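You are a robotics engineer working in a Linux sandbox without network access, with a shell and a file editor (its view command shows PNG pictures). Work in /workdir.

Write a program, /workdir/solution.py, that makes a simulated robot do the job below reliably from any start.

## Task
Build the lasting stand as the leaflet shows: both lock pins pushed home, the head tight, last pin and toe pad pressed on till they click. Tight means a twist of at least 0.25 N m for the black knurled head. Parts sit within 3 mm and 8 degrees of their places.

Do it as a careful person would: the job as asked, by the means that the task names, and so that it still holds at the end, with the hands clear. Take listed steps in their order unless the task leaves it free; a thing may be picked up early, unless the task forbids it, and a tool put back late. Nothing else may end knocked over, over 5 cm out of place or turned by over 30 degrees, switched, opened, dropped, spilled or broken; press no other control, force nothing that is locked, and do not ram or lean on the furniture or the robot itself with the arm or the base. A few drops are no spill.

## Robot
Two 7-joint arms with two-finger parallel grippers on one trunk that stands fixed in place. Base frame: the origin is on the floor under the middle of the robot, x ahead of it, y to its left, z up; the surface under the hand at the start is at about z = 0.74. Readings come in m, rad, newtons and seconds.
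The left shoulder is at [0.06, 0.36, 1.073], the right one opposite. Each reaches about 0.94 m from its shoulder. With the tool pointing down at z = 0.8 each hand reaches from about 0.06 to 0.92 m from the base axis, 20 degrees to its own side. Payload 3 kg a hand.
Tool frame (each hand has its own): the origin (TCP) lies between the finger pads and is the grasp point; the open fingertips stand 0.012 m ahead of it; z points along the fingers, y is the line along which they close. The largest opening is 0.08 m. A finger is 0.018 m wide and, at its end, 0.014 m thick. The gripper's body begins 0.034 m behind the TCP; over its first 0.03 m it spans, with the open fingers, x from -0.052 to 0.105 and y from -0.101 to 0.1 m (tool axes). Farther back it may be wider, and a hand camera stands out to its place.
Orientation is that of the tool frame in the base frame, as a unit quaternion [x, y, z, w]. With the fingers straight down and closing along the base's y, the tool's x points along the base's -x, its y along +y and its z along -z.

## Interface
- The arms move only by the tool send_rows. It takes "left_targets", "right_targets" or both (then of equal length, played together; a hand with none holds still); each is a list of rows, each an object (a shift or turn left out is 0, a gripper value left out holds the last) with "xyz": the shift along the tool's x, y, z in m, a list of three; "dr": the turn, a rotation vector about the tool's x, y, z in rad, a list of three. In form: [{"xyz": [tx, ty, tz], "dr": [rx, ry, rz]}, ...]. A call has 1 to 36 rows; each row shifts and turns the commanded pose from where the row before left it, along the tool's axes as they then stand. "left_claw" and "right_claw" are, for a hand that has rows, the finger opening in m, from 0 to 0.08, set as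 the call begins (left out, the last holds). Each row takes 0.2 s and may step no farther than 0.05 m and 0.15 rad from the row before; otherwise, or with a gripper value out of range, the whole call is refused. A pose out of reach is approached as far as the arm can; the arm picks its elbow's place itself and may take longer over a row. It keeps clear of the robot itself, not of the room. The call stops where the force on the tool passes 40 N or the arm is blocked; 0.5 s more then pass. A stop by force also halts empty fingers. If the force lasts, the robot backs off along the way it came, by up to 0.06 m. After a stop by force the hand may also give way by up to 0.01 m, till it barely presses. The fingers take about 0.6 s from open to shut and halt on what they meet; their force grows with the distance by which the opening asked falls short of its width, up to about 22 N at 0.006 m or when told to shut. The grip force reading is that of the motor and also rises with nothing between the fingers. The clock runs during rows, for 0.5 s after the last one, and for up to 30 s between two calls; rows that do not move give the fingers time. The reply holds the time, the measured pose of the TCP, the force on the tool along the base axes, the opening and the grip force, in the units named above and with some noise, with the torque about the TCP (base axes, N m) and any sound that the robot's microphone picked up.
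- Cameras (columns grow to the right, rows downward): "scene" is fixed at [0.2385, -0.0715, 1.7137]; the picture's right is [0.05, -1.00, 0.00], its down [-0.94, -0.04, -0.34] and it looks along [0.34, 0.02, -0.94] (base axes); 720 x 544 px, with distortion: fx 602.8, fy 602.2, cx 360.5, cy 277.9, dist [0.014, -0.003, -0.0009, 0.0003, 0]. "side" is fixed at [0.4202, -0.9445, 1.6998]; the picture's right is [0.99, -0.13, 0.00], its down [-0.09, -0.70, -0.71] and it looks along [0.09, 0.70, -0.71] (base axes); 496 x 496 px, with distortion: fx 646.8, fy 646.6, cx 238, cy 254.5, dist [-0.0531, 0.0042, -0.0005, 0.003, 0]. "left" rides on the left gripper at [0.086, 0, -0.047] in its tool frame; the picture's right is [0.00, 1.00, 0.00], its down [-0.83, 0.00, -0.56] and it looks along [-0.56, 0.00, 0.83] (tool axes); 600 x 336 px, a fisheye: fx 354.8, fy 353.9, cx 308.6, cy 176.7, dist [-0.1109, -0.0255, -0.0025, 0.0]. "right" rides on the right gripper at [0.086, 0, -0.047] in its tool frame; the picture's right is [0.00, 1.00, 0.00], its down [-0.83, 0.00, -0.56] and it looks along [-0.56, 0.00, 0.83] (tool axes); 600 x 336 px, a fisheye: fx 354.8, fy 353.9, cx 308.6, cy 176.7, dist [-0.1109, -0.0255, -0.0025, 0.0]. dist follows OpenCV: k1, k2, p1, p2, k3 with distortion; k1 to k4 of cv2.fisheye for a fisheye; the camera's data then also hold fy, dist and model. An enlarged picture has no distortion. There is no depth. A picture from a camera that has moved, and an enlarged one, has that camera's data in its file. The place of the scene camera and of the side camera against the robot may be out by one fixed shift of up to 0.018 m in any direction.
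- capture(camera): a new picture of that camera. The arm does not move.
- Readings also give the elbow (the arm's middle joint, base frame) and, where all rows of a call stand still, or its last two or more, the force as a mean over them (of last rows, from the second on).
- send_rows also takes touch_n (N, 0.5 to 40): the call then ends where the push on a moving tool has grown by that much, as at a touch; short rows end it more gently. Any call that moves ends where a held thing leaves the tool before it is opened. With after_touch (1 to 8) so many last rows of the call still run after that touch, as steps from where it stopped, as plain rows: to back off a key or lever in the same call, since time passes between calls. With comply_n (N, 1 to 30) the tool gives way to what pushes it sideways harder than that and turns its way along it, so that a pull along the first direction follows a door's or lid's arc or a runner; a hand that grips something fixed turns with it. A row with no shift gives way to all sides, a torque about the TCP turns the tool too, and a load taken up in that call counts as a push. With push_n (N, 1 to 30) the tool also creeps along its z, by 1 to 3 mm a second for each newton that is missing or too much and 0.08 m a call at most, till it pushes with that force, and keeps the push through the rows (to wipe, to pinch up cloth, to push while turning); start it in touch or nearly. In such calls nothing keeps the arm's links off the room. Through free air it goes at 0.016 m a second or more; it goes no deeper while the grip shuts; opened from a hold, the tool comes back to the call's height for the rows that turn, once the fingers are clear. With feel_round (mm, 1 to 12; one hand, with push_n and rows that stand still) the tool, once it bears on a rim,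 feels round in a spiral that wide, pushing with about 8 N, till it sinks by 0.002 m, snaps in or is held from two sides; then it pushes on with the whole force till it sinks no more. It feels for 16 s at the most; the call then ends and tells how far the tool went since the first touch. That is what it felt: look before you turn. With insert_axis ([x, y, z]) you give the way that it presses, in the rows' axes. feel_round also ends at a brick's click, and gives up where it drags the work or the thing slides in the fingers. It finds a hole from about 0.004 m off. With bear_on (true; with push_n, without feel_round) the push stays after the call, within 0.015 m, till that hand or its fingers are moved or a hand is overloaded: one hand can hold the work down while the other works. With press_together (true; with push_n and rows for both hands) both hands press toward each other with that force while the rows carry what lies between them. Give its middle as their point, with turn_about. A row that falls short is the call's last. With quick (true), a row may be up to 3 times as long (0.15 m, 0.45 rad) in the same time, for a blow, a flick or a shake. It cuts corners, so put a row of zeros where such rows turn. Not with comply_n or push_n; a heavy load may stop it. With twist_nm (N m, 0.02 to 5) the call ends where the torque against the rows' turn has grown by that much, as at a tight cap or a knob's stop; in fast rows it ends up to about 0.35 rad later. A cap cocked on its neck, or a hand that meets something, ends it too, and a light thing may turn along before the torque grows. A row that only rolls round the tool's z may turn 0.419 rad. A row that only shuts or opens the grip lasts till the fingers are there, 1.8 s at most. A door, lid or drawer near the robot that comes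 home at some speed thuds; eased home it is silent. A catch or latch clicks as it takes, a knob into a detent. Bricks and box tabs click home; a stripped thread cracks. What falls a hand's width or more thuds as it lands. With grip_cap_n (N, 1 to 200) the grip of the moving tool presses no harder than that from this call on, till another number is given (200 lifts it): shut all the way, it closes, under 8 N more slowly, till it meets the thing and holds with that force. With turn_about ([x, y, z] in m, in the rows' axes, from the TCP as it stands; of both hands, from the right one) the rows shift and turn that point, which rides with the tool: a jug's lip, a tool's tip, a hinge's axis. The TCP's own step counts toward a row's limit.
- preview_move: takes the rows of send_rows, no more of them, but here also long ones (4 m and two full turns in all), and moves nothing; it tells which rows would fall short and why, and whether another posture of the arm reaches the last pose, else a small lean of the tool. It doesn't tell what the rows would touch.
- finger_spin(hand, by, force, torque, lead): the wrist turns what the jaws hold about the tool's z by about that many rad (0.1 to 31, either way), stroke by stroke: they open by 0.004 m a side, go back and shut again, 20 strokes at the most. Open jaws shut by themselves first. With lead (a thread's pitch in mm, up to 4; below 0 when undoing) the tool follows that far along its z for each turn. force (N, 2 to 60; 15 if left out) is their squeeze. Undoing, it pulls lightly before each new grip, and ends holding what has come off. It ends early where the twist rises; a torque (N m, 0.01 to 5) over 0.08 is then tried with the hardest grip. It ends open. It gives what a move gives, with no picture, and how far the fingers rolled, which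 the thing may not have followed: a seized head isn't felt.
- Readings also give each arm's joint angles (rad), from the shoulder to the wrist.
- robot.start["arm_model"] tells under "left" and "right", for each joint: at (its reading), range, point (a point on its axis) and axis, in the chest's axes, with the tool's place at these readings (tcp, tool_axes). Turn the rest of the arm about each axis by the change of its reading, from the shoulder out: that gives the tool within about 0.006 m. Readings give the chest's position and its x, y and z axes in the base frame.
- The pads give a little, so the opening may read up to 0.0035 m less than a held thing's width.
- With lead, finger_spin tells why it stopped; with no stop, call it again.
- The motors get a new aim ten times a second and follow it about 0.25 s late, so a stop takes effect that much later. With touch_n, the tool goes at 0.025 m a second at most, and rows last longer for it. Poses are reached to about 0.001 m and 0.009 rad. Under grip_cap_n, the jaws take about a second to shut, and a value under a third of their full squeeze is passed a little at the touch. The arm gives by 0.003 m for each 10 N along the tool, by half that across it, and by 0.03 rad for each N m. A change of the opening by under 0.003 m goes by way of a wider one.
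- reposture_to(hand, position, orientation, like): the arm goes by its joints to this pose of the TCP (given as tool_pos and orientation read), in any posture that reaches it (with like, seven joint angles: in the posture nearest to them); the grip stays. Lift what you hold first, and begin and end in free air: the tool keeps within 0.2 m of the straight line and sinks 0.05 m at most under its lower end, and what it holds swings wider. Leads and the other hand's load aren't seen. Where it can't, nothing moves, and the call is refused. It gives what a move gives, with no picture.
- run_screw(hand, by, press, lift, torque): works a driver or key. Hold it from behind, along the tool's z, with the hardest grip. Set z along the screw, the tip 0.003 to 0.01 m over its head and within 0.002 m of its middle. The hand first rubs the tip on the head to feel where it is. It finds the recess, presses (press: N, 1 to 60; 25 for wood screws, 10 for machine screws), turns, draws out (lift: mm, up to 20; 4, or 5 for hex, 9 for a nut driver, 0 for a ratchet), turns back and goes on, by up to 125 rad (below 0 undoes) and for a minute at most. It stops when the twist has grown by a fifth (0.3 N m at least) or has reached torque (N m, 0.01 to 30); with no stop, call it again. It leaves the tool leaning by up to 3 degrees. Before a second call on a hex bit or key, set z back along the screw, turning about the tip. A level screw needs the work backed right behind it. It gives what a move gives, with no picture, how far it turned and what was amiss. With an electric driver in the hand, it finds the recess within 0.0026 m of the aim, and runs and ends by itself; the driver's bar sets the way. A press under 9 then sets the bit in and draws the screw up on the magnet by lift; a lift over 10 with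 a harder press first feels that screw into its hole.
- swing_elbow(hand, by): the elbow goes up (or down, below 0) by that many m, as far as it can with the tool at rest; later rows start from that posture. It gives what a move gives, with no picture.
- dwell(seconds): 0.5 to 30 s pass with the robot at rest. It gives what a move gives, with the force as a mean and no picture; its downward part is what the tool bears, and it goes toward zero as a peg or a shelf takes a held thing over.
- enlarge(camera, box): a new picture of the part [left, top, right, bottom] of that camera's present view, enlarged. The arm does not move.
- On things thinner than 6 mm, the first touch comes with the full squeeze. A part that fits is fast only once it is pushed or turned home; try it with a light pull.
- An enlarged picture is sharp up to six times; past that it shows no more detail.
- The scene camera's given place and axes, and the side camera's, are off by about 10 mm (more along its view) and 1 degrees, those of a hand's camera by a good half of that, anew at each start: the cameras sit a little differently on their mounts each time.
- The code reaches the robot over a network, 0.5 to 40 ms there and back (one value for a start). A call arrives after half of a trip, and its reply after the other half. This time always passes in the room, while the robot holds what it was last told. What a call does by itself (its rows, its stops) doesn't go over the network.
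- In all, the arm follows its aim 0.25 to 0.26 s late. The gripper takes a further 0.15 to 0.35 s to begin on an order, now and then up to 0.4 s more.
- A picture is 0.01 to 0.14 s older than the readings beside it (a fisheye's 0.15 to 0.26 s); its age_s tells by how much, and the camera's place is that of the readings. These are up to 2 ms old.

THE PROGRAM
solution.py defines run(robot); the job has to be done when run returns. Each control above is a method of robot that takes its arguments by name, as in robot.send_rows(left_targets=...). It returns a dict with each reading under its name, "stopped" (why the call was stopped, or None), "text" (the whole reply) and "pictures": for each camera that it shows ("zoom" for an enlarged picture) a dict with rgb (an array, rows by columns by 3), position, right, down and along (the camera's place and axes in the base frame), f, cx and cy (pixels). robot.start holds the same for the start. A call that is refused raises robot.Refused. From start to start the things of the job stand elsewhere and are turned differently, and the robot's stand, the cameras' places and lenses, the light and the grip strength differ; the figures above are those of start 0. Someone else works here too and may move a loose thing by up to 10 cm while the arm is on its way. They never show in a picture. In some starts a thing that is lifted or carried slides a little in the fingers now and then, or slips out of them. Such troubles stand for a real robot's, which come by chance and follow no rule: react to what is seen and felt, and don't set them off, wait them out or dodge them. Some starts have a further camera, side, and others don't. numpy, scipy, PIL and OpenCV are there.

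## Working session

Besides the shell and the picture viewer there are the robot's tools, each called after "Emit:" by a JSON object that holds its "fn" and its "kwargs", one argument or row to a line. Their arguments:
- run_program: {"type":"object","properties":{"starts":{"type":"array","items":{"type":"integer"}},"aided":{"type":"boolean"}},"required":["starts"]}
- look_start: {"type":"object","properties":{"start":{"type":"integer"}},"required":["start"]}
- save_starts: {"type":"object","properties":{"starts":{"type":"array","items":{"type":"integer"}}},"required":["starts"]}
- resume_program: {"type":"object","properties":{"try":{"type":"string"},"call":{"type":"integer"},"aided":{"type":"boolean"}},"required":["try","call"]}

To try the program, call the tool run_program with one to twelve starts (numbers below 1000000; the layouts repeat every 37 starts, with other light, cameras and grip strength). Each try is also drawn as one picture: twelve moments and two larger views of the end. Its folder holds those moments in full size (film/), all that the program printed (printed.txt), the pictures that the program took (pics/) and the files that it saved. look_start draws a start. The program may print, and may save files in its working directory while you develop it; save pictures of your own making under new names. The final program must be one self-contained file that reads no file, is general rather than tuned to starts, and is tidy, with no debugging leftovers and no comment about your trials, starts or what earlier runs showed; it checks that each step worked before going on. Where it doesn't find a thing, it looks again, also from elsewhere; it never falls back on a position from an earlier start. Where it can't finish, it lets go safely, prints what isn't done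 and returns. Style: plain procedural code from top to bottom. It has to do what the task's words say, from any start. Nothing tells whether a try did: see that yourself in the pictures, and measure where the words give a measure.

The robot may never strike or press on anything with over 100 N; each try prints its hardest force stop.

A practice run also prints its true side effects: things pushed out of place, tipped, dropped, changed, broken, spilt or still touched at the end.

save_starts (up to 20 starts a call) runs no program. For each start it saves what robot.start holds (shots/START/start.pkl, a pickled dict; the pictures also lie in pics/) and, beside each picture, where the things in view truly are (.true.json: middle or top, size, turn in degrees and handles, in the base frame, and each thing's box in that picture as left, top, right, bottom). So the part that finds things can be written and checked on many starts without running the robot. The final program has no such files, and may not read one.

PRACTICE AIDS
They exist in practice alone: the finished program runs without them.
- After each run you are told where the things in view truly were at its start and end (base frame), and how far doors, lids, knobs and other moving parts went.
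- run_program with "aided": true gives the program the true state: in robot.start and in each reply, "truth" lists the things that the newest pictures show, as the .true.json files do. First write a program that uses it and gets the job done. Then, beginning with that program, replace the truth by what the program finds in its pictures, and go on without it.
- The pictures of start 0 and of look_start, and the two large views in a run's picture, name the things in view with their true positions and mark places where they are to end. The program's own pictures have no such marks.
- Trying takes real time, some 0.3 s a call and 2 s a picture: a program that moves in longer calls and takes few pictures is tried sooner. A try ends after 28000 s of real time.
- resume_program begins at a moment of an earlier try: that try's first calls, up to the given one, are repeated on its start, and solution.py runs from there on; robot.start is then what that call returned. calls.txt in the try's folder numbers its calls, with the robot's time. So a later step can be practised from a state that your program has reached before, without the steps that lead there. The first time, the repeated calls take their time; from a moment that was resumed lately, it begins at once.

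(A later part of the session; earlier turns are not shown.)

View /workdir/runs/050_start182/film.png

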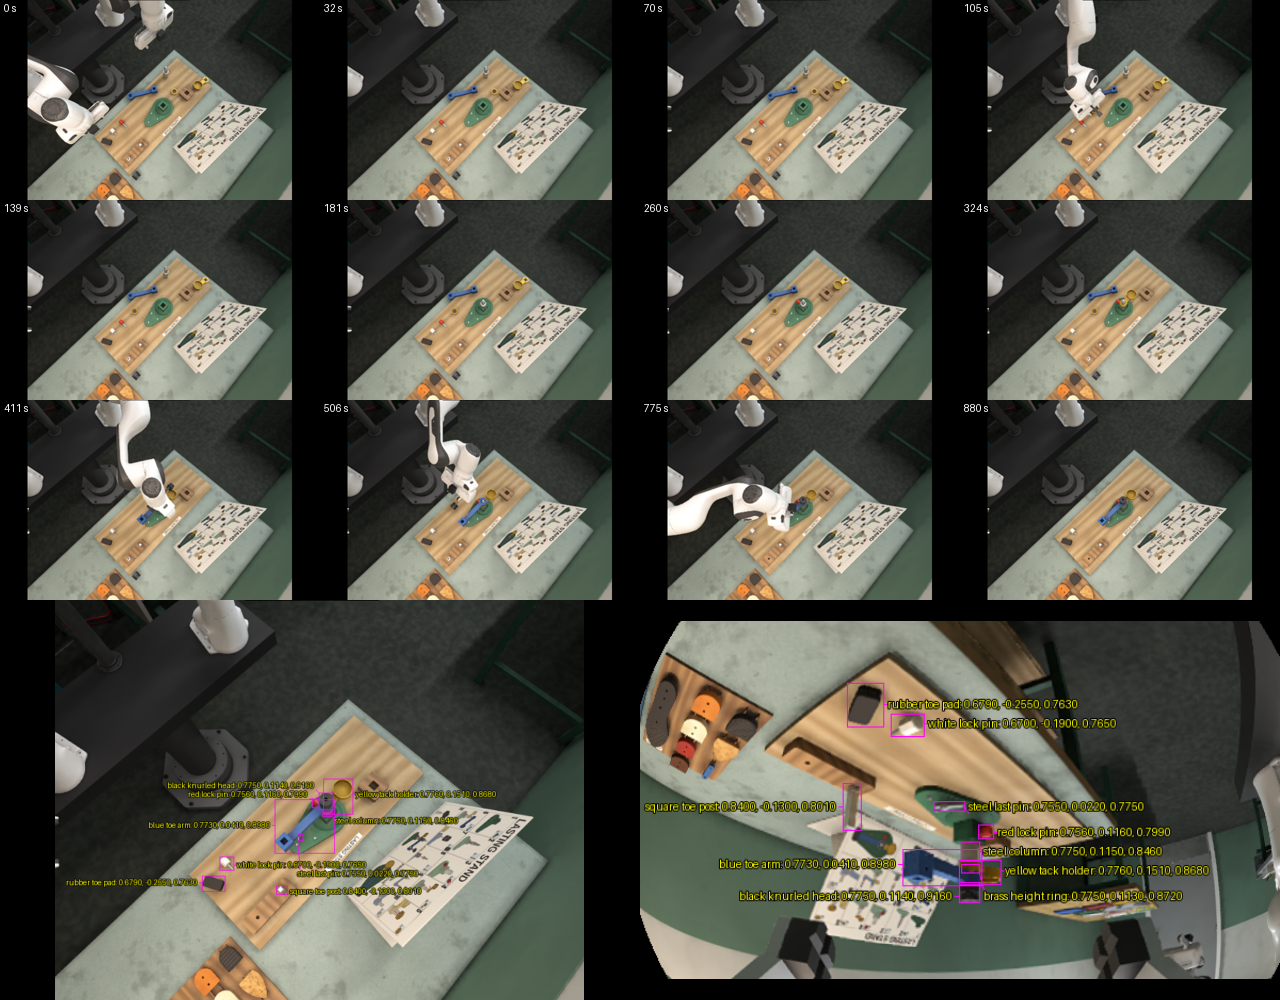

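```bash
cd /workdir && cat dev/src/e_planning.py
```

```text
# ---------------------------------------------------------------- the leaflet

def step(parent, seat, depth, force, grips, sides, loose=0, slack=1.8):
    """A part's seat on its parent; how far it slides on in a close fit, and with what push in newtons; the
    points and directions across which it may be gripped; the sides that may be up when it is put down; how
    far it passes loosely over the column's stud before the close fit begins; and how far short it may end."""
    return Record(parent=parent, seat=seat, depth=depth, force=force, grips=grips, sides=unit(np.array(sides)),
                  clear=depth + loose, slack=slack)


FROM_FRONT = about(Y, -90)
STEPS = {
    "column": step("foot", pose(22 * Z), 40, 6,
                   [(100 * Z, X), (100 * Z, Y)] + [(60 * Z, way) for way in all_round(12)[:6, :3, 0]], [Z, X]),
    "red pin": step("foot", pose((-23, 0, 46)) @ FROM_FRONT, 33, 4, [(12 * Z, X)], [X]),
    "holder": step("column", pose(80 * Z), 42, 3,
                   [(6 * Z, X), ((0, 28.4, 6), X), ((0, 28.4, 5), Z), ((0, 66, 11), X)], [Z, Z - 2 * Y], 16, 2.8),
    "ring": step("column", pose(90 * Z), 24, 5, [(6 * Z, X)], [Z], 16, 3.3),
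    "arm": step("column", pose(102 * Z), 20, 2,
                [((0, y, 11), X) for y in (-42, -70, -105)] + [((0, -150, 32), Y)], [Z, X, -X, Y], 16, 3.8),
    "head": step("column", pose(124 * Z), 5.5, 4, [(16 * Z, X)], [Z, X]),
    "last pin": step("head", pose(23 * Z), 9, 5, [(33 * Z, X), (15 * Z, X)], [X]),
    "post": step("arm", pose((0, -150, 6)), 36, 5, [(z * Z, way) for z in (28, 50, 72) for way in (X, Y)], [X]),
    "white pin": step("arm", pose((-17, -150, 28)) @ FROM_FRONT, 23, 2, [(12 * Z, X)], [X], slack=2),
    "pad": step("post", pose(87 * Z) @ about(Z, 90), 8, 5, [(9 * Z, X), (9 * Z, Y)], [Z, -Z, X, Y], slack=2.8),
}
LOCK_PINS = ("red pin", "white pin")
CLICKING = ("last pin", "pad")
GENTLE = ("arm", "white pin")
BULKY = ("column", "holder", "arm", "post")


def seat_of(job, part):
    return job.things[STEPS[part.name].parent].pose @ STEPS[part.name].seat


def release_pose(job, part):
    """How far a part is pushed. The head stops on its thread, and the ring slides the last bit by itself,
    because the palm would meet the column."""
    return seat_of(job, part) @ pose(Z * {"ring": 8, "head": 10}.get(part.name, 0))


def nearest_fold(shape, at, like):
    """Of the poses in which a shape fills the same room as at this one, the one turned most like another."""
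    if shape.folds > 2:
        return pose(at[:3, 3], (swing(like[:3, 2], at[:3, 2]) @ like)[:3, :3])
    options = at @ all_round(shape.folds)
    return options[np.argmin(turn_between(options, like))]


def off_goal(part, goal):
    """How far a part is short of a goal, how far its tip is beside it, and by how many degrees it is turned."""
    goal = nearest_fold(part.shape, goal, part.pose)
    offset, tip = inv(goal) @ part.pose, Z * part.shape.skin[:, 2].min()
    return offset[2, 3], norm(moved(offset, tip)[:2]), turn_between(goal, part.pose)


def is_engaged(job, part):
    """Whether a part is on its parent, however far."""
    if part.pose is None or job.things[STEPS[part.name].parent].pose is None:
        return False
    short, beside, turn = off_goal(part, release_pose(job, part))
    return -14 < short < STEPS[part.name].clear - 1 and beside < 12 and turn < 45


# ---------------------------------------------------------------- keeping clear

MAP_CORNER, MAP_CELL, MAP_SIZE = np.array([200, -800]), 2, (500, 750)
APPROACH, DEEP_APPROACH, LIFT = 45, 150, 28
PALM = lattice((20, 100, 0), 10) - 34 * Z


def terrain(job, without=None, planned=()):
    """Maps of the height of everything, and of the floor and the ceiling under what overhangs;
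    one set for each margin that may be kept to the sides."""
    top, floor, ceiling = np.float32([TABLE, TABLE, 2000])[:, None, None] * np.ones(MAP_SIZE, np.float32)
    solids = [(moved(thing.pose, solid), planes @ inv(thing.pose)) for thing in [*known_things(job), *planned]
              if thing is not without for solid, planes in zip(thing.shape.solids, thing.shape.planes)]
    for corners, planes in sorted(solids, key=lambda solid: solid[0][:, 2].min()):
        cells = np.clip((corners[:, :2] - MAP_CORNER) // MAP_CELL, 0, np.subtract(MAP_SIZE, 1)).astype(int)
        patch = tuple(slice(low, high + 1) for low, high in zip(cells.min(0), cells.max(0)))
        places = (np.moveaxis(np.mgrid[patch], 0, -1) + 0.5) * MAP_CELL + MAP_CORNER
        rise = planes[:, 2] + 1e-9
        heights = -(places @ planes[:, :2].T + planes[:, 3]) / rise
        upper, lower = heights[..., rise > 0].min(-1), heights[..., rise < 0].max(-1)
        ceiling[patch] = np.where((upper > lower) & (lower > top[patch] + 30), lower, ceiling[patch])
        floor[patch] = np.where(ceiling[patch] == np.float32(lower), top[patch], floor[patch])
        top[patch] = np.where(upper > lower, np.maximum(upper, top[patch]), top[patch])
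    floor = np.where(ceiling < 2000, floor, top)
    maps = {}
    for margin, size, times in ((2, 3, 1), (4, 3, 1), (8, 5, 1), (20, 13, 1), (50, 11, 3)):
        disc = cv2.getStructuringElement(cv2.MORPH_ELLIPSE, (size, size))
        top, floor = (cv2.dilate(layer, disc, iterations=times) for layer in (top, floor))
        ceiling = cv2.erode(ceiling, disc, iterations=times)
        maps[margin] = top, floor, ceiling
    return maps


def clearance(maps, points, from_above=False):
    """How far each set of points stays clear of the terrain in height."""
    cells = np.int32((points[..., :2] - MAP_CORNER) / MAP_CELL)
    cells = np.ravel_multi_index((cells[..., 0], cells[..., 1]), MAP_SIZE, mode="clip")
    (top, floor, ceiling), z = maps, points[..., 2]
    room = z - top.take(cells)
    if not from_above:
        room = np.maximum(room, np.minimum(z - floor.take(cells), ceiling.take(cells) - z))
    return room.min(-1)


def finger_points(job, widths):
    points = job.finger.skin + np.multiply.outer(np.divide(widths, 2), Y)[..., None, :]
    return np.concatenate([points, points * (1, -1, 1)], -2)


def route(job, hand, goal, load=None):
    """A way to a goal that passes over everything; a load is kept low."""
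    poses = sweep(job, hand, goal)
    points = [job.body.skin, finger_points(job, opening(job, hand)),
              finger_points(job, 60) if load is None else moved(load.grip, load.shape.skin)]
    heights = poses[:, 2, 3].copy()
    maps, balls = terrain(job, load), arm_balls(job.arms[hand], solve_arm(job.arms[hand], poses)[0])
    needed = heights + np.maximum(20 - clearance(maps[20], moved(poses, np.vstack(points)), True),
                                  80 - clearance(maps[50], balls[:, :-2], True))
    if load is not None:
        heights[1:-1] = heights.min()
    apart = norm(poses[:, None, :2, 3] - poses[:, :2, 3], axis=2) + turn_between(poses[:, None], poses)
    heights = (np.maximum(needed, heights) - np.maximum(apart - 10, 0) * 1.5).max(1)
    poses[:, 2, 3] = np.minimum(np.maximum.accumulate(heights), np.maximum.accumulate(heights[::-1])[::-1])
    return [*poses, goal]


# ---------------------------------------------------------------- choosing grips

def grips_near(skin, frame):
    """The grips with the tool turned like a frame and a little way from it: pose, width, weakness, and
    how easily a push along the part's axis would turn the part in the fingers."""
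    points = moved(inv(frame), skin.skin)
    near = (np.abs(points[:, 0]) < 16) & (points[:, 2] < 13)
    facing = points[near & (np.abs(skin.normals @ frame[:3, 1]) > 0.98)]
    balance, points = points[:, ::2].mean(0), points[near]
    places = lattice((5, 0, 9), 1)[:, None] - 9 * Z
    places = places[(places[:, 0, 0] % 5 == 0) & (places[:, 0, 2] % 3 == 0)]
    x, y, z = (points - places).T
    half = np.where((np.abs(x) < 10.5) & (z < 13), np.abs(y), 0).max(0)
    x, y, z = (facing - places).T
    touched = (np.abs(x) < 8) & (np.abs(z - 3.5) < 7.5) & (np.abs(y) > half - 1.1)
    shares = touched / np.maximum(touched.sum(0), 1)
    centre = shares.T @ facing[:, ::2]
    spread = np.sqrt(np.abs(shares.T @ facing[:, ::2] ** 2 - centre ** 2).sum(1) + 1e-6)
    weakness = ((8 + norm(centre - balance, axis=1) / 3) / spread + half / 30
                + norm(centre - places[:, 0, ::2] - (0, 3.5), axis=1) ** 2 / 30)
    good = (half < 32) & (spread > 2) & (np.abs(np.sum(shares * np.sign(y), 0)) < 0.6)
    leverage = norm(moved(frame, np.insert(centre, 1, 0, 1))[:, :2], axis=1) / spread
    return frame @ pose(places[good, 0]), 2 * half[good], weakness[good], leverage[good]


def list_grips(job, part):
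    """Tool poses in a part's frame that grip it, with the width and the weakness of each grip."""
    skin = make_shape(part.shape.solids, [], 20, 1.5)
    grips = []
    for point, across in STEPS[part.name].grips:
        for way in (across, -across)[:1 + part.shape.folds % 2]:
            ahead = -Z if way @ Z == 0 else X
            frames = pose(point, np.c_[np.cross(way, ahead), way, ahead]) @ about(Y, np.arange(0, 360, 5))
            grips += [grips_near(skin, frame) for frame in frames]
    tools, widths, weakness, leverage = map(np.concatenate, zip(*grips))
    clear = np.ones(len(tools), bool)
    points = moved(inv(tools), part.shape.skin[::2])
    for solid, planes in zip(job.body.solids, job.body.planes):
        near = np.nonzero(np.all((points > solid.min(0) - 5) & (points < solid.max(0) + 5), -1))
        clear[near[0][outside(points[near], planes) < 5]] = False
    return Record(tools=tools[clear], widths=widths[clear], weakness=weakness[clear], leverage=leverage[clear])


def way_is_free(maps, tools, points, gap, approach, under):
    """Whether points of the tool can come to these poses along the tool's own direction, under things or not."""
    return np.all([clearance(maps, moved(tools, points - back * Z), back == approach or not under) > gap
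                   for back in np.linspace(0, approach, approach // 20 + under)], 0)


def finger_room(job, maps, tools, widths, approach=APPROACH):
    return way_is_free(maps[2], tools, finger_points(job, widths), 1.5, approach, True)


def way_out(job, hand, load):
    """The way out of a tight place: straight up; or, from under the stand, up as far as the hand has room
    and then back along the tool's direction."""
    maps, raised = terrain(job, load)[2], pose(np.outer(np.linspace(0, LIFT, 8), Z)) @ tool_pose(job, hand)
    points = np.vstack([job.body.skin, finger_points(job, opening(job, hand))])
    lifted = moved(raised[-1] @ load.grip, load.shape.skin)
    if clearance(maps, np.vstack([moved(raised[1], points), lifted]), True) > 0:
        return raised[-1:]
    highest = raised[np.cumprod(way_is_free(maps, raised[1:], points, 3, DEEP_APPROACH, True)).sum()]
    return [highest, highest @ pose(-DEEP_APPROACH * Z)]


def rate(job, maps, tools, widths, approach=APPROACH):
    """For each hand, how awkward it is to grip or let go at each of these tool poses (inf: it can't)."""
    costs = np.full((len(HANDS), len(tools)), np.inf)
    tilt, slant = angle_between(tools[:, :3, 2], -Z), np.abs(tools[:, 2, 1])
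    deep = approach > APPROACH
    fit = np.flatnonzero((tilt < (73 if deep else 63)) & (slant < 0.7))
    for spare in (0, 7):
        fit = fit[finger_room(job, maps, tools[fit], widths[fit] + spare, approach)]
    for points, margin in ((PALM, 4), (job.body.skin[job.body.skin[:, 2] < -42], 4 if deep else 8)):
        fit = fit[way_is_free(maps[margin], tools[fit], points, 4, approach, deep)]
    tools, widths = tools[fit], widths[fit]
    near = np.clip(1 - clearance(maps[20], moved(tools, job.body.skin), True) / 15, 0, 1)
    leaning = (tilt / 35) ** 2 + 4 * slant + 10 * (slant > 0.45)
    common = leaning[fit] + near + ~finger_room(job, maps, tools, widths + 24)
    for cost, hand, other in zip(costs, HANDS, HANDS[::-1]):
        joints, strain = solve_arm(job.arms[hand], tools)
        balls = arm_balls(job.arms[hand], joints)
        waiting = np.vstack([arm_balls(job.arms[other], joints_now(job, other))[0, 3:], tool_pose(job, other)[:3, 3]])
        apart = cKDTree(waiting).query(balls[:, 3:])[0].min(1) > 230
        cost[fit] = np.where(apart & (clearance(maps[50], balls[:, :-2], True) > 65), common + strain, np.inf)
        for failed in job.failures[hand]:
            unlike = np.hypot(turn_between(tools, failed), norm((tools - failed)[:, :3, 3], axis=1))
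            cost[fit] += 2 * np.exp(-(unlike / 30) ** 2)
    return costs


def rate_grips(job, maps, part, at):
    """For each hand and grip, the cost of holding a part at a pose, and the tool's pose for that."""
    tools = (at @ all_round(part.shape.folds))[:, None] @ part.grips.tools
    costs = rate(job, maps, tools.reshape(-1, 4, 4), np.tile(part.grips.widths, len(tools))).reshape(2, len(tools), -1)
    return Record(at=at, costs=costs.min(1), tools=tools[costs.argmin(1), np.arange(tools.shape[1])])


def pinches(part):
    """Tool poses, and widths, in which the fingertips would close on any piece of a part as it lies."""
    points = moved(part.pose, part.shape.skin)
    cells = np.unique((points - middle_of(part) + 8)[:, :2] // 16, axis=0, return_inverse=True)[1].ravel()
    spots = np.array([[*points[cells == k, :2].mean(0), points[:, 2].min() + 3] for k in range(cells.max() + 1)])
    tilts = np.arange(-30, 71, 5)
    leans = about(Y, tilts) @ DOWN @ pose(np.outer(np.clip(tilts, -9, 9), X) - 12 * Z)
    tools = (pose(spots)[:, None, None] @ all_round(24)[:, None] @ leans).reshape(-1, 4, 4)
    x, y, z = np.float32(moved(inv(tools), points)).T
    near = (np.abs(x) < 11) & (z < 13)
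    low, high = np.where(near, y, 99).min(0), np.where(near, y, -99).max(0)
    good = np.any((np.abs(x) < 7) & (z < 10), 0) & (high - low < 64) & (z.min(0) > -28)
    return tools[good] @ pose(np.outer(low + high, Y)[good] / 2), (high - low)[good]


def seating_cost(part):
    """Seating is easiest with the part's axis near the fingers and in the camera's sight;
    the head has to be held along its axis to be screwed."""
    tools = part.grips.tools
    aside, behind = norm(tools[:, :2, 3], axis=1), -inv(tools)[:, 0, 3]
    if part.name == "head":
        return np.where((aside < 1) & (tools[:, 2, 2] < -0.9999), 0, np.inf)
    return np.where(aside < 95, part.grips.leverage ** 2 / 10 + np.clip(behind / 15, 0, 2), np.inf)


def rate_seating(job, maps, part, at):
    """As rate_grips, at a seat: the hand has to get there along the part's axis, with the part in its camera's view."""
    seat, step = rate_grips(job, maps, part, at), STEPS[part.name]
    drawn_back, lined_up = pose(np.outer((step.clear + 14, step.depth + 3), at[:3, 2]))
    for k, tools in enumerate(seat.tools):
        sight = moved(lined_up, np.linspace(moved(tools, HAND_CAMERA[:3, 3]), at[:3, 3], 12, axis=1)[:, :7])
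        seat.costs[k] = np.maximum(seat.costs[k], rate(job, maps, drawn_back @ tools, part.grips.widths)[k])
        seat.costs[k] += seating_cost(part) + 9 * (clearance(maps[8], sight) < 0)
    return seat


def free_spots(job, maps, part):
    """Two places on the board, between the stand and the robot, with room to put a part down."""
    places = moved(job.things["board"].pose, lattice((40, 260, 0), 10) + (-90, -45, 0))
    radii = np.arange(0, part.shape.radius + 70, 8)
    rings = np.array([circle(radius, 1) for radius in radii])
    room = 8 * np.cumprod(clearance(maps[2], places[:, None, None] + rings, True) > 0, 1).sum(1)
    merit = np.where(room > part.shape.radius / 2 + 20, room - np.abs(places[:, 1]) / 5, -np.inf)
    best = places[np.argmax(merit)]
    merit[norm(places - best, axis=1) < 110] = -np.inf
    return [best, places[np.argmax(merit)]]


def poses_aside(job, maps, part):
    """Poses on the free spots to which a part can be brought without tilting it."""
    under = np.r_[middle_of(part)[:2], moved(part.pose, part.shape.skin)[:, 2].min()]
    return (pose(free_spots(job, maps, part))[:, None] @ all_round(12) @ pose(-under) @ part.pose).reshape(-1, 4, 4)


def rate_placing(job, maps, hand, part, grip, width, goals):
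    """How awkward it is to put a part that is held so down at each of these poses."""
    costs = rate(job, maps, goals @ inv(grip), np.full(len(goals), width))[HANDS.index(hand)]
    return np.where(clearance(maps[4], moved(goals, part.shape.skin), True) > -1, costs, np.inf)


def make_move(job, maps, part, hand, tools, width, seating, approach):
    """A move from one tool pose to another; the fingers open wider at either if there is room to spare."""
    return Record(part=part, hand=hand, width=width, pick=tools[0], place=tools[1], seating=seating, approach=approach,
                  claws=width + np.where(finger_room(job, maps, tools, width + 24, approach), 16, 7))


def still_to_come(job, part):
    """The table when it is this part's turn, and the parts that will have gone on by then, as they will stand."""
    things = dict(job.things)
    for name in list(STEPS)[:list(STEPS).index(part.name)]:
        if not things[name].seated:
            things[name] = Record(shape=things[name].shape, pose=things[STEPS[name].parent].pose @ STEPS[name].seat)
    return Record(things=things), [things[name] for name in STEPS if things[name] is not job.things[name]]


def with_play(planned):
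    """Planned parts at the ends of the play that they will have."""
    return [Record(shape=part.shape, pose=pose(shift + 3 * Z) @ part.pose)
            for part in planned for shift in 8 * all_round(4)[:, :3, 0]]


def plan_move(job, part, in_the_way=False):
    """The next move of a part: to its seat if one grip does for that, else to where it can be gripped better.
    Before its turn, a part is only moved if it is in the way, or if the growing stand would shut it in."""
    future, planned = still_to_come(job, part)
    maps = terrain(job, part, planned)
    seat = rate_seating(job, maps, part, release_pose(future, part))
    if planned:
        maps = terrain(job, part, with_play(planned))
    start, stops, weakness = rate_grips(job, maps, part, part.pose), [seat], part.grips.weakness
    tolerated = 100 if is_engaged(job, part) else 7
    if in_the_way or (start.costs + seat.costs + weakness).min() > (seat.costs + weakness).min() + tolerated:
        for spot in free_spots(job, maps, part):
            poses = pose(spot) @ resting_poses(part.shape, STEPS[part.name].sides, 12, 100)
            poses = poses[clearance(maps[8], moved(poses, part.shape.skin), True) > -1]
            stops += [rate_grips(job, maps, part, levelled(part.shape, at)) for at in poses]
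    moves = np.array([[(a.costs + b.costs + weakness).min() + 4 for b in stops] for a in [start, *stops]])
    upright = np.array([0] + [stop.at[2, 2] for stop in stops[1:]])
    moves[1:][(upright > 0.3) & (upright < 0.99)] = np.where(upright >= 0.99, 4, np.inf)  # A leaning part settles flat.
    remaining = np.r_[0, np.full(len(stops) - 1, np.inf)]
    for _ in range(4):
        remaining = np.minimum(remaining, (moves[1:] + remaining).min(1))
    totals, otherwise = moves[0] + remaining, np.inf
    if planned or in_the_way:
        maps, otherwise, remaining[0] = terrain(job, part), np.inf if in_the_way else totals.min(), np.inf
        start = rate_grips(job, maps, part, part.pose)
        totals = np.array([(start.costs + stop.costs + weakness).min() + 6 for stop in stops]) + remaining
    if totals.min() >= otherwise:
        return None
    stop = stops[np.argmin(totals)]
    hand, grip = np.unravel_index(np.argmin(start.costs + stop.costs + weakness), stop.costs.shape)
    tools = np.array([start.tools[hand, grip], stop.tools[hand, grip]])
    return make_move(job, maps, part, HANDS[hand], tools, part.grips.widths[grip], stop is seat, APPROACH)


def will_be_shut_in(job, part):
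    future, planned = still_to_come(job, part)
    return rate_grips(job, terrain(future, part, with_play(planned)), part, part.pose).costs.min() == np.inf


def plan_clearing(job, part):
    """A move that takes away a loose neighbour which keeps the hands from a part."""
    loose = [other for other in map(job.things.get, STEPS)
             if other is not part and other.pose is not None and not is_engaged(job, other)]
    for other in sorted(loose, key=lambda other: norm(middle_of(other) - middle_of(part)))[:2]:
        stood, other.pose = other.pose, None
        helps, other.pose = plan_move(job, part), stood
        move = helps and plan_move(job, other, True)
        if move and norm(move.place[:3, 3] - middle_of(part)) > 150:
            return move
    return None


def plan_rescue(job, part):
    """A move that takes a shut-in part, held anyhow by the fingertips, to a free spot."""
    maps, (tools, widths) = terrain(job, part), pinches(part)
    costs = rate(job, maps, tools, widths, DEEP_APPROACH)
    costs += (widths + norm(tools[:, :3, 3] - middle_of(part), axis=1)) / 10
    if is_engaged(job, part) or not np.isfinite(costs).any():
        return None
    side, best = np.unravel_index(np.argmin(costs), costs.shape)
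    hand, grip, goals = HANDS[side], inv(tools[best]) @ part.pose, poses_aside(job, maps, part)
    costs = rate_placing(job, maps, hand, part, grip, widths[best], goals)
    if costs.min() == np.inf:
        return None
    tools = np.array([part.pose, goals[np.argmin(costs)]]) @ inv(grip)
    return make_move(job, maps, part, hand, tools, widths[best], False, DEEP_APPROACH)
```

```bash
cd /workdir && tail -n 110 runs/050_start182/calls.txt | awk '{printf "%s:%s:%s ", $1,$2,$4}'; echo; cat dev/src/d_finding.py; dev/mk.sh
```

```text
465:761.5:send_rows 466:763.6:send_rows 467:765.8:send_rows 468:769.5:send_rows 469:770.3:send_rows 470:771.2:send_rows 471:772.0:send_rows 472:772.8:send_rows 473:773.7:send_rows 474:773.7:enlarge 475:773.8:enlarge 476:775.3:send_rows 477:776.4:send_rows 478:778.2:send_rows 479:785.2:send_rows 480:791.3:send_rows 481:793.4:send_rows 482:795.6:send_rows 483:799.6:send_rows 484:802.1:reposture_to 485:803.3:send_rows 486:806.1:send_rows 487:806.1:enlarge 488:806.2:enlarge 489:806.3:enlarge 490:806.8:enlarge 491:806.9:enlarge 492:807.0:enlarge 493:807.8:enlarge 494:807.9:enlarge 495:807.9:enlarge 496:808.8:enlarge 497:808.8:enlarge 498:808.9:enlarge 499:809.0:enlarge 500:809.1:enlarge 501:809.2:enlarge 502:817.1:send_rows 503:819.1:send_rows 504:819.1:enlarge 505:819.2:enlarge 506:822.2:send_rows 507:824.7:send_rows 508:826.9:send_rows 509:829.0:send_rows 510:833.9:send_rows 511:839.7:reposture_to 512:840.9:send_rows 513:843.5:send_rows 514:843.5:enlarge 515:843.6:enlarge 516:843.6:enlarge 517:844.1:enlarge 518:844.2:enlarge 519:844.2:enlarge 520:845.9:enlarge 521:845.9:enlarge 522:846.0:enlarge 523:846.1:enlarge 524:846.2:enlarge 525:846.3:enlarge 526:846.4:enlarge 527:846.5:enlarge 528:846.5:enlarge 529:848.9:enlarge 530:848.9:enlarge 531:849.0:enlarge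 532:849.6:enlarge 533:849.7:enlarge 534:849.8:enlarge 535:850.4:enlarge 536:850.4:enlarge 537:850.5:enlarge 538:851.1:enlarge 539:851.2:enlarge 540:851.2:enlarge 541:851.9:enlarge 542:851.9:enlarge 543:852.0:enlarge 544:852.6:enlarge 545:852.6:enlarge 546:852.7:enlarge 547:853.3:enlarge 548:853.4:enlarge 549:853.5:enlarge 550:861.8:enlarge 551:861.9:enlarge 552:862.0:enlarge 553:865.8:send_rows 554:867.5:reposture_to 555:868.7:send_rows 556:868.7:enlarge 557:868.8:enlarge 558:868.8:enlarge 559:869.3:enlarge 560:869.3:enlarge 561:869.4:enlarge 562:874.3:send_rows 563:875.9:reposture_to 564:877.1:send_rows 565:878.8:send_rows 566:878.9:enlarge 567:879.0:enlarge 568:879.0:enlarge 569:879.7:enlarge 570:879.8:enlarge 571:879.8:enlarge 572:879.9:enlarge 573:880.0:enlarge 574:880.1:enlarge 


# ---------------------------------------------------------------- finding things

EDGE_DIRECTIONS = 8
MARGIN = 80
SIDES = np.array([Z, -Z, X, -X, Y, -Y])
SLANTS = unit(np.array([way for way in lattice((1, 1, 1), 1) if way @ way > 1]))

# The usual value and the spread of log(red / green), log(blue / green) and log(brightness).
TONES = np.array([[1, -1, 0], [0, -1, 1], [1 / 3, 1 / 3, 1 / 3]])
STEEL = (0.06, -0.11, 4.7), (0.14, 0.15, 0.7)
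BLACK = (0.03, -0.06, 3.9), (0.17, 0.17, 0.55)
YELLOW = (0.23, -0.95, 4.4), (0.2, 0.45, 0.8)
WHITE = (0.05, -0.08, 5.2), (0.1, 0.13, 0.5)
COLOURS = {"foot": ((-0.38, -0.23, 4.5), (0.17, 0.15, 0.6)), "red pin": ((0.95, -0.22, 4.4), (0.45, 0.25, 0.8)),
           "arm": ((-0.3, 0.4, 4.45), (0.25, 0.2, 0.8)), "tray": ((0.35, -0.4, 4.6), (0.25, 0.25, 0.7)),
           "column": STEEL, "last pin": STEEL, "post": STEEL, "head": BLACK, "pad": BLACK, "holder": YELLOW,
           "ring": YELLOW, "white pin": WHITE, "leaflet": WHITE}


def colour_likeness(view, thing):
    tones = cv2.transform(np.log(cv2.GaussianBlur(view.rgb.astype(np.float32), (0, 0), 1) + 10), TONES)
    usual, spread = np.float32(COLOURS[thing.name])
    return 1 / (1 + np.sum(((tones - usual) / spread) ** 2, -1) ** 2)


def sketch(view, thing):
    """Gives a coarse view maps of how well each pixel suits an edge of each direction, and the thing's colour."""
    directions = np.arctan2(*view.normals.T[::-1]) / np.pi * EDGE_DIRECTIONS
    maps = []
    for k in range(EDGE_DIRECTIONS):
        chosen = np.abs((directions - k + EDGE_DIRECTIONS / 2) % EDGE_DIRECTIONS - EDGE_DIRECTIONS / 2) < 1
        blank = np.ones(view.rgb.shape[:2], np.uint8)
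        blank[tuple(np.round(view.edges[chosen]).astype(int).T[::-1])] = 0
        near = 1 / (1 + (np.minimum(cv2.distanceTransform(blank, cv2.DIST_L2, 3), 99) / 2) ** 2)
        maps.append(near - 0.8 * cv2.GaussianBlur(near, (0, 0), 8))
    view.maps = np.pad([*maps, 0.5 * colour_likeness(view, thing)], ((0, 0), (MARGIN, MARGIN), (MARGIN, MARGIN)))
    return view


def template(view, shape, at):
    """Where in a sketch's maps the edges and the faces of a shape at this pose fall."""
    relative = inv(eye_of(view)) @ at
    eye = inv(relative)[:3, 3]
    numbers = outline(shape, eye)
    run = np.cumsum(shape.length[numbers])
    numbers = numbers[np.searchsorted(run, run[-1] * (np.arange(64) + 0.5) / 64)]
    numbers = numbers[~hidden(shape.points[numbers], eye, shape)]
    facing = shape.skin[np.sum((eye - shape.skin) * shape.normals, 1) > 0]
    points = moved(relative, np.vstack([shape.points[numbers], facing[::len(facing) // 24 + 1]]))
    across = np.cross(points[:len(numbers)], shape.along[numbers] @ relative[:3, :3].T)
    layers = np.full(len(points), EDGE_DIRECTIONS)
    layers[:len(numbers)] = np.round(np.arctan2(across[:, 1], across[:, 0]) / np.pi * EDGE_DIRECTIONS) % EDGE_DIRECTIONS
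    pixels = np.clip(np.round(to_pixels(view, points)), -40, np.array(view.rgb.shape[1::-1]) + 39)
    columns, rows = pixels.astype(int).T + MARGIN
    return np.ravel_multi_index((layers, rows, columns), view.maps.shape)


def scan(sketches, shape, poses, shifts):
    """Each pose with the shift that suits the sketches best, and its score; the best come first."""
    scores = np.zeros((len(poses), len(shifts)))
    for view in sketches:
        back = inv(eye_of(view))
        for score, at in zip(scores, poses):
            middle = moved(at, shape.middle)
            steps = np.round(to_pixels(view, moved(back, middle + shifts)) - to_pixels(view, moved(back, middle)))
            steps = (steps @ (1, view.maps.shape[2])).astype(int)
            score += view.maps.take(template(view, shape, at)[:, None] + steps, mode="clip").mean(0) / len(sketches)
    order = np.argsort(-scores.max(1))
    return (pose(shifts[scores.argmax(1)]) @ poses)[order], scores.max(1)[order]


def resting_poses(shape, sides, count=None, highest=40):
    """A shape lying at the origin with each of these sides up on which it could rest, turned all round."""
    turns = (all_round(count or int(8 + shape.radius / 3))[:, None] @ swing(sides, Z)).reshape(-1, 4, 4)
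    poses = distinct(shape, turns @ pose(-shape.middle), len(turns), degrees=3)
    heights = -moved(poses, shape.skin)[..., 2].min(1)
    return (pose(np.outer(heights, Z)) @ poses)[(heights < highest) | (poses[:, 2, 2] > 0.99)]


def levelled(shape, at):
    """The pose of a round shape rolled about its axis till its x axis is level."""
    return at @ about(Z, -np.degrees(np.arctan2(at[2, 0], at[2, 1]))) if shape.folds > 8 else at


def jostled(shape, poses, degrees, count):
    """The poses, and each of them turned a little about its middle in several ways."""
    turns = turned(np.radians(degrees) * np.random.default_rng(0).normal(size=(len(poses) * count, 3)))
    turns[::count] = pose()
    return np.repeat(poses, count, 0) @ pose(shape.middle) @ turns @ pose(-shape.middle)


def distinct(shape, poses, count, distance=8, degrees=20):
    """The first few poses that differ from each other."""
    kept = []
    while len(poses) and len(kept) < count:
        kept.append(poses[0])
        apart = norm(moved(poses, shape.middle) - moved(poses[0], shape.middle), axis=1)
        turn = angle_between(poses[:, :3, 2], poses[0, :3, 2]) if shape.folds > 8 else turn_between(poses, poses[0])
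        poses = poses[(apart > distance) | (turn > degrees)]
    return np.array(kept)


def free(thing, shift=10, degrees=20):
    """A thing may move in any way, except that a held one stays midway between the fingers."""
    if thing.grip is None:
        return unknown(thing, shift, degrees, pose(thing.shape.middle))
    return unknown(thing, (shift, 0.4, shift), degrees, pose(thing.shape.middle, thing.grip[:3, :3].T))


def level(thing, shift=30, degrees=10):
    return unknown(thing, (shift, shift, 0.01), (0.01, 0.01, degrees))


def middle_of(thing):
    return moved(thing.pose, thing.shape.middle)


def share_shown(job, views, thing):
    shown, due = edge_support(job, views, thing).sum(1)
    return shown / (due + 20)


def play(job, thing):
    """How a thing of the stand can move: the foot slides on the board, and the column only rocks in the foot."""
    if thing.name == "column" and thing.seated:
        return unknown(thing, 0.01, 0.2, pose(20 * Z), seat_of(job, thing))
    return level(thing) if thing.name == "foot" else free(thing, 2, 2)


def refit(job, views, thing):
    """Follows a thing of the stand that may have shifted a little, if enough of it shows."""
    fits = [(0.3, thing.pose)]
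    for thing.pose in [thing.pose, *(seat_of(job, thing) @ about(Z, [0, -4, 4]) if thing.seated else [])]:
        adjust(job, views, [thing], [play(job, thing)], (3, 2, 1, 0.7, 0.5))
        if thing.name != "column" or angle_between(thing.pose[:3, 2], Z) < 2.2 or not thing.seated:
            fits.append((share_shown(job, views, thing), thing.pose))
        if len(fits) > 2 and max(fit[0] for fit in fits) > 0.7:
            break
    share, thing.pose = max(fits, key=lambda fit: fit[0])
    return share


def compare(job, views, part, parent):
    """Fits a part and its parent together, so that what the cameras are out by cancels."""
    refit(job, views, parent)
    adjust(job, views, [part, parent], [free(part, 1, 1), play(job, parent), *map(wobble, views)], (1, 0.7, 0.5))


def best_fit(job, views, thing, poses, widths=(3, 2, 1.5, 1, 0.7, 0.5), shift=10):
    """Fits a thing from each of these poses, keeps the best fit and tells the share of its edges that show."""
    fits = []
    for thing.pose in poses:
        adjust(job, views, [thing], [free(thing, shift)], widths)
        shown, due = edge_support(job, views, thing).sum(1)
        fits.append((shown - due / 2, shown / (due + 20), thing.pose))
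    _, share, thing.pose = max(fits, key=lambda fit: fit[0])
    return share


def lay_flat(job, views, part):
    """A loose part that seems to lean a little is taken to lie flat, if the views suit that about as well."""
    leaning, share = part.pose, share_shown(job, views, part)
    up, middle = SIDES[np.argmax(SIDES @ leaning[2, :3])], pose(middle_of(part))
    part.pose = middle @ swing(leaning[:3, :3] @ up, Z) @ inv(middle) @ leaning
    adjust(job, views, [part], [unknown(part, 10, 0.01 + 10 * np.abs(up), pose(part.shape.middle))])
    if share_shown(job, views, part) < share - 0.03:
        part.pose = leaning


def tell_ends_apart(job, views, thing):
    """Picks among the poses of a part that have much the same outline."""
    turns = np.array([pose(), about(Z, 90), about(X, 180), about(Z, 90) @ about(X, 180), *about(Y, [180, 180])])
    pivots = pose([thing.shape.middle] * 5 + [thing.shape.solids[0].mean(0)])
    return best_fit(job, views, thing, thing.pose @ pivots @ turns @ inv(pivots), (2, 1, 0.7, 0.5))


def inspect(job, views, thing, poses, reach):
    """Finds a part within reach of one of these poses, and tells the share of its edges that show."""
    shape = thing.shape
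    sketches = [sketch(resampled(view, 1.5), thing) for view in views]
    poses, _ = scan(sketches, shape, poses, lattice(reach, 4))
    for degrees, count in ((12, 8), (6, 6)):
        poses = jostled(shape, distinct(shape, poses, count), degrees * min(1, 50 / shape.radius), 12)
        poses, _ = scan(sketches, shape, poses, lattice((6, 6, 6), 2))
    return best_fit(job, views, thing, distinct(shape, poses, 5))


def inspect_place(job, views, thing, place):
    """Finds how a part lies on the table near a place."""
    fits = []
    for sides in (SIDES, SLANTS):
        inspect(job, views, thing, pose((*place[:2], BOARD)) @ resting_poses(thing.shape, sides), (24, 24, 16))
        fits.append((tell_ends_apart(job, views, thing), thing.pose))
        if not 0.25 < fits[0][0] < 0.66:
            break
    return max(fits, key=lambda fit: fit[0])


def unexplained(job, view, thing):
    """The view without the edges that belong to the other things, or are too long to belong to this one."""
    drawn, covered = np.zeros((2, *view.rgb.shape[:2]), np.uint8)
    pixels = tuple(np.int32(view.edges.round()).T[::-1])
    drawn[pixels] = 1
    longest = (2 * thing.shape.radius + 30) / view.grain
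    lines = cv2.HoughLinesP(cv2.dilate(drawn, np.ones((2, 2))), 1, 0.005, 50, minLineLength=longest, maxLineGap=2)
    if lines is not None:
        cv2.polylines(covered, lines.reshape(-1, 2, 2), False, 1)
    for other in known_things(job) + view.grippers:
        relative = inv(eye_of(view)) @ other.pose
        if other is job.things["board"]:
            numbers = visible_edges(job, view, other)
            ends = other.shape.points[numbers, None] + other.shape.along[numbers, None] * [[-3], [3]]
            cv2.polylines(covered, np.int32(to_pixels(view, moved(relative, ends)).round()), False, 1, 3)
        elif other is not thing:
            for solid in other.shape.solids:
                cv2.fillConvexPoly(covered, cv2.convexHull(np.int32(to_pixels(view, moved(relative, solid)))), 1)
    kept = cv2.dilate(covered, np.ones((3, 3)))[pixels] == 0
    return with_edges(view, view.edges[kept], view.normals[kept])


def inspect_around(job, thing, place):
    """Finds a part that has come to rest anyhow near a place, on or against something; gives the close views too."""
    shape, grain, place = thing.shape, 1.5 + thing.shape.radius / 50, np.r_[place[:2], BOARD + 70]
    views = look(job, CAMERAS, place, shape.radius + 110)
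    sketches = [sketch(unexplained(job, resampled(view, grain), thing), thing) for view in views]
    poses = pose(place, Rotation.random(600).as_matrix()) @ pose(-shape.middle)
    poses, _ = scan(sketches, shape, poses, lattice((100, 100, 70), 3 * grain))
    for degrees, count in ((12, 40), (7, 20), (4, 10)):
        poses = jostled(shape, distinct(shape, poses, count), degrees, 20)
        poses, _ = scan(sketches, shape, poses, lattice((12, 12, 12), grain))
    views = look(job, CAMERAS, moved(poses[0], shape.middle), shape.radius + 45)
    inspect(job, views, thing, distinct(shape, poses, 5), (8, 8, 8))
    share = tell_ends_apart(job, views, thing)
    return share * (share > 0.55), thing.pose, views


def table_tiles(job):
    return moved(job.things["board"].pose, np.array([(0, y, 0) for y in (-370, -75, 220)]))


def overview(job):
    if not job.overviews:
        for place in table_tiles(job):
            job.overviews += [resampled(view, 1.5) for view in look(job, CAMERAS, place, 260)]
    return job.overviews


def likely_poses(job, thing):
    """The poses in which wide views of the table suggest a part; the likeliest come first."""
    cells = moved(job.things["board"].pose, lattice((240, 480, 0), 48) + (30, -150, 0))
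    favour = np.ones(len(cells))
    if thing.pose is not None:
        favour += np.exp(-(norm((cells - middle_of(thing))[:, :2], axis=1) / 160) ** 2) / 2
    sketches = [sketch(unexplained(job, view, thing), thing) for view in overview(job)]
    clues = [{} for _ in cells]
    for view in sketches:
        interest = cv2.blur(np.maximum(view.maps[:-1].max(0), 0) ** 2 * view.maps[-1], (45, 45))
        for k in np.flatnonzero(in_sight(view, cells + 20 * Z, []) & (np.abs(cells - view.point)[:, 1] < 330)):
            _, rival = clues[k].get(view.camera, (0, view))
            if norm(cells[k] - view.point) <= norm(cells[k] - rival.point):
                column, row = to_pixels(view, moved(inv(eye_of(view)), cells[k] + 20 * Z)).astype(int) + MARGIN
                clues[k][view.camera] = interest[row, column], view
    worth = np.array([sum(np.sqrt(abs(value)) for value, _ in clue.values()) / (len(clue) + 0.5) for clue in clues])
    worth *= favour
    poses, found = resting_poses(thing.shape, SIDES), []
    for k in np.argsort(-worth)[:min(40, np.sum(worth > 0.3 * worth.max()))]:
        views = [clues[k][camera][1] for camera in CAMERAS if camera in clues[k]]
        tried, _ = scan(views[:1], thing.shape, pose(cells[k]) @ poses, lattice((24, 24, 0), 3))
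        tried, scores = scan(views, thing.shape, distinct(thing.shape, tried, 12, 6, 100), lattice((9, 9, 15), 3))
        found.append((scores[0] * favour[k] ** 0.5 * len(views) / (len(views) + 0.5), tried[0]))
    return distinct(thing.shape, np.array([at for _, at in sorted(found, key=lambda entry: -entry[0])]), 6, 30, 360)


def sightings(job, thing, hints):
    """Fits of a loose part, each with the views it was made in: first where the part was last seen
    or may have gone, then all over the table, and then in any pose round where it was."""
    last = thing.pose
    if last is not None:
        place = middle_of(thing)
        views = look(job, CAMERAS, place, thing.shape.radius + 35 + 2 * len(hints))
        yield best_fit(job, views, thing, [last, *hints]), thing.pose, views
        yield inspect(job, views, thing, jostled(thing.shape, last[None], 10, 30), (16, 16, 16)), thing.pose, views
        views = look(job, CAMERAS, np.r_[place[:2], BOARD + 15], thing.shape.radius + 45)
        yield *inspect_place(job, views, thing, place), views
    for guess in likely_poses(job, thing):
        place = moved(guess, thing.shape.middle)
        views = look(job, CAMERAS, place, thing.shape.radius + 35)
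        yield *inspect_place(job, views, thing, place), views
    if last is not None:
        yield inspect_around(job, thing, moved(last, thing.shape.middle))


def face_tone(job, views, thing, at):
    """The usual colour of the pixels in which a part's faces would show at a pose."""
    points, normals = moved(at, thing.shape.skin), thing.shape.normals @ at[:3, :3].T
    others, colours = [other for other in known_things(job) if other is not thing], [[[128, 128, 128]]]
    for view in views:
        eye = eye_of(view)
        seen = (np.sum(unit(eye[:3, 3] - points) * normals, 1) > 0.3) & in_sight(view, points, others)
        colours.append(view.rgb[tuple(np.int32(to_pixels(view, moved(inv(eye), points[seen])).round()).T[::-1])])
    return np.median(np.log(np.vstack(colours) + 10.0) @ TONES.T, 0)


def has_colour(job, views, thing, at):
    """Whether what shows at a pose is coloured like a part; this alone tells the two lock pins apart."""
    return thing.name not in LOCK_PINS or (face_tone(job, views, thing, at)[0] > 0.4) == (thing.name == "red pin")


def has_room(job, thing, at):
    """Whether a part could be at a pose: not sunk into the table or the board, and not where another thing is."""
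    points, board = moved(at, thing.shape.skin), job.things["board"]
    sunk = min(points[:, 2].min() - TABLE, outside(moved(inv(board.pose), points), board.shape.planes[0]).min()) < -4.5
    return not sunk and all(norm(moved(at, thing.shape.middle) - middle_of(other)) > 8
                            for other in known_things(job) if other is not thing)


def locate(job, thing, hints=()):
    """Finds a loose part with the hands where they are. Its pose is None if it was not found."""
    best = 0.47, None
    for share, at, views in sightings(job, thing, hints):
        if share > best[0] and has_room(job, thing, at) and has_colour(job, views, thing, at):
            best = share, at
        if best[0] > 0.6:
            break
    thing.pose = best[1]
    if thing.pose is None:
        return False
    if thing.name == "ring" and thing.pose[2, 2] < 0:
        thing.pose = thing.pose @ pose(2 * thing.shape.middle) @ about(X, 180)
    thing.pose = levelled(thing.shape, thing.pose)
    return True


def find_fixture(job, cameras, thing, place, reach):
    """Finds a thing that stands level near a place and faces the robot; tells the share of its edges that show."""
    views = [resampled(view, 2.5) for view in look(job, cameras, place, thing.shape.radius + reach)]
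    sketches = [sketch(unexplained(job, view, thing), thing) for view in views]
    poses = pose(place + lattice((reach, reach, 0), 60))[:, None] @ about(Z, np.arange(-24, 25, 3))
    thing.pose = scan(sketches, thing.shape, poses.reshape(-1, 4, 4), lattice((30, 30, 0), 5))[0][0]
    adjust(job, views, [thing], [level(thing)], (6, 4, 3))
    return share_shown(job, views, thing)
```

Emit:
{"fn": "run_program", "kwargs": {
  "starts": [182]
}}

```text
start 182: the program ran to its end; ended at 1082 s after 769 calls; force stops 0; side effects: none; picture: runs/051_start182/film.png
truly, at the start (base frame, m): steel column middle [0.647, 0.274, 0.823], turned 144.0 degrees; red lock pin middle [0.675, -0.12, 0.765], turned -90.0 degrees; yellow tack holder middle [0.84, 0.396, 0.765], turned 80.0 degrees; brass height ring middle [0.756, 0.238, 0.76], turned -100.0 degrees; blue toe arm middle [0.619, 0.092, 0.775], turned 58.0 degrees; square toe post middle [0.84, -0.13, 0.801], turned -90.0 degrees; white lock pin middle [0.67, -0.19, 0.765], turned -90.0 degrees; black knurled head middle [0.933, -0.265, 0.758], turned -88.0 degrees; steel last pin middle [0.84, -0.23, 0.792], turned -90.0 degrees; rubber toe pad middle [0.679, -0.255, 0.763], turned 116.0 degrees; black heel top piece middle [0.857, -0.357, 0.759], turned 0.0 degrees; stand kit board middle [0.755, 0.07, 0.759], turned -90.0 degrees; green cast foot middle [0.775, 0.071, 0.785], turned -90.0 degrees; orange heel lift middle [0.853, -0.438, 0.758], turned 0.0 degrees; left-foot cork filler middle [0.964, -0.356, 0.757], turned 0.0 degrees
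truly, at the end (base frame, m): steel column middle [0.774, 0.114, 0.846], turned 91.0 degrees; red lock pin middle [0.755, 0.115, 0.799], turned -92.0 degrees; yellow tack holder middle [0.774, 0.15, 0.868], turned -90.0 degrees; brass height ring middle [0.774, 0.113, 0.872], turned -84.0 degrees; blue toe arm middle [0.775, 0.04, 0.898], turned -90.0 degrees; square toe post middle [0.774, -0.038, 0.928], turned -91.0 degrees; white lock pin middle [0.756, -0.037, 0.902], turned -91.0 degrees; black knurled head middle [0.774, 0.112, 0.916], turned 149.0 degrees; steel last pin middle [0.774, 0.112, 0.95], turned -112.0 degrees; rubber toe pad middle [0.774, -0.039, 0.977], turned -89.0 degrees
The stand is built.
```

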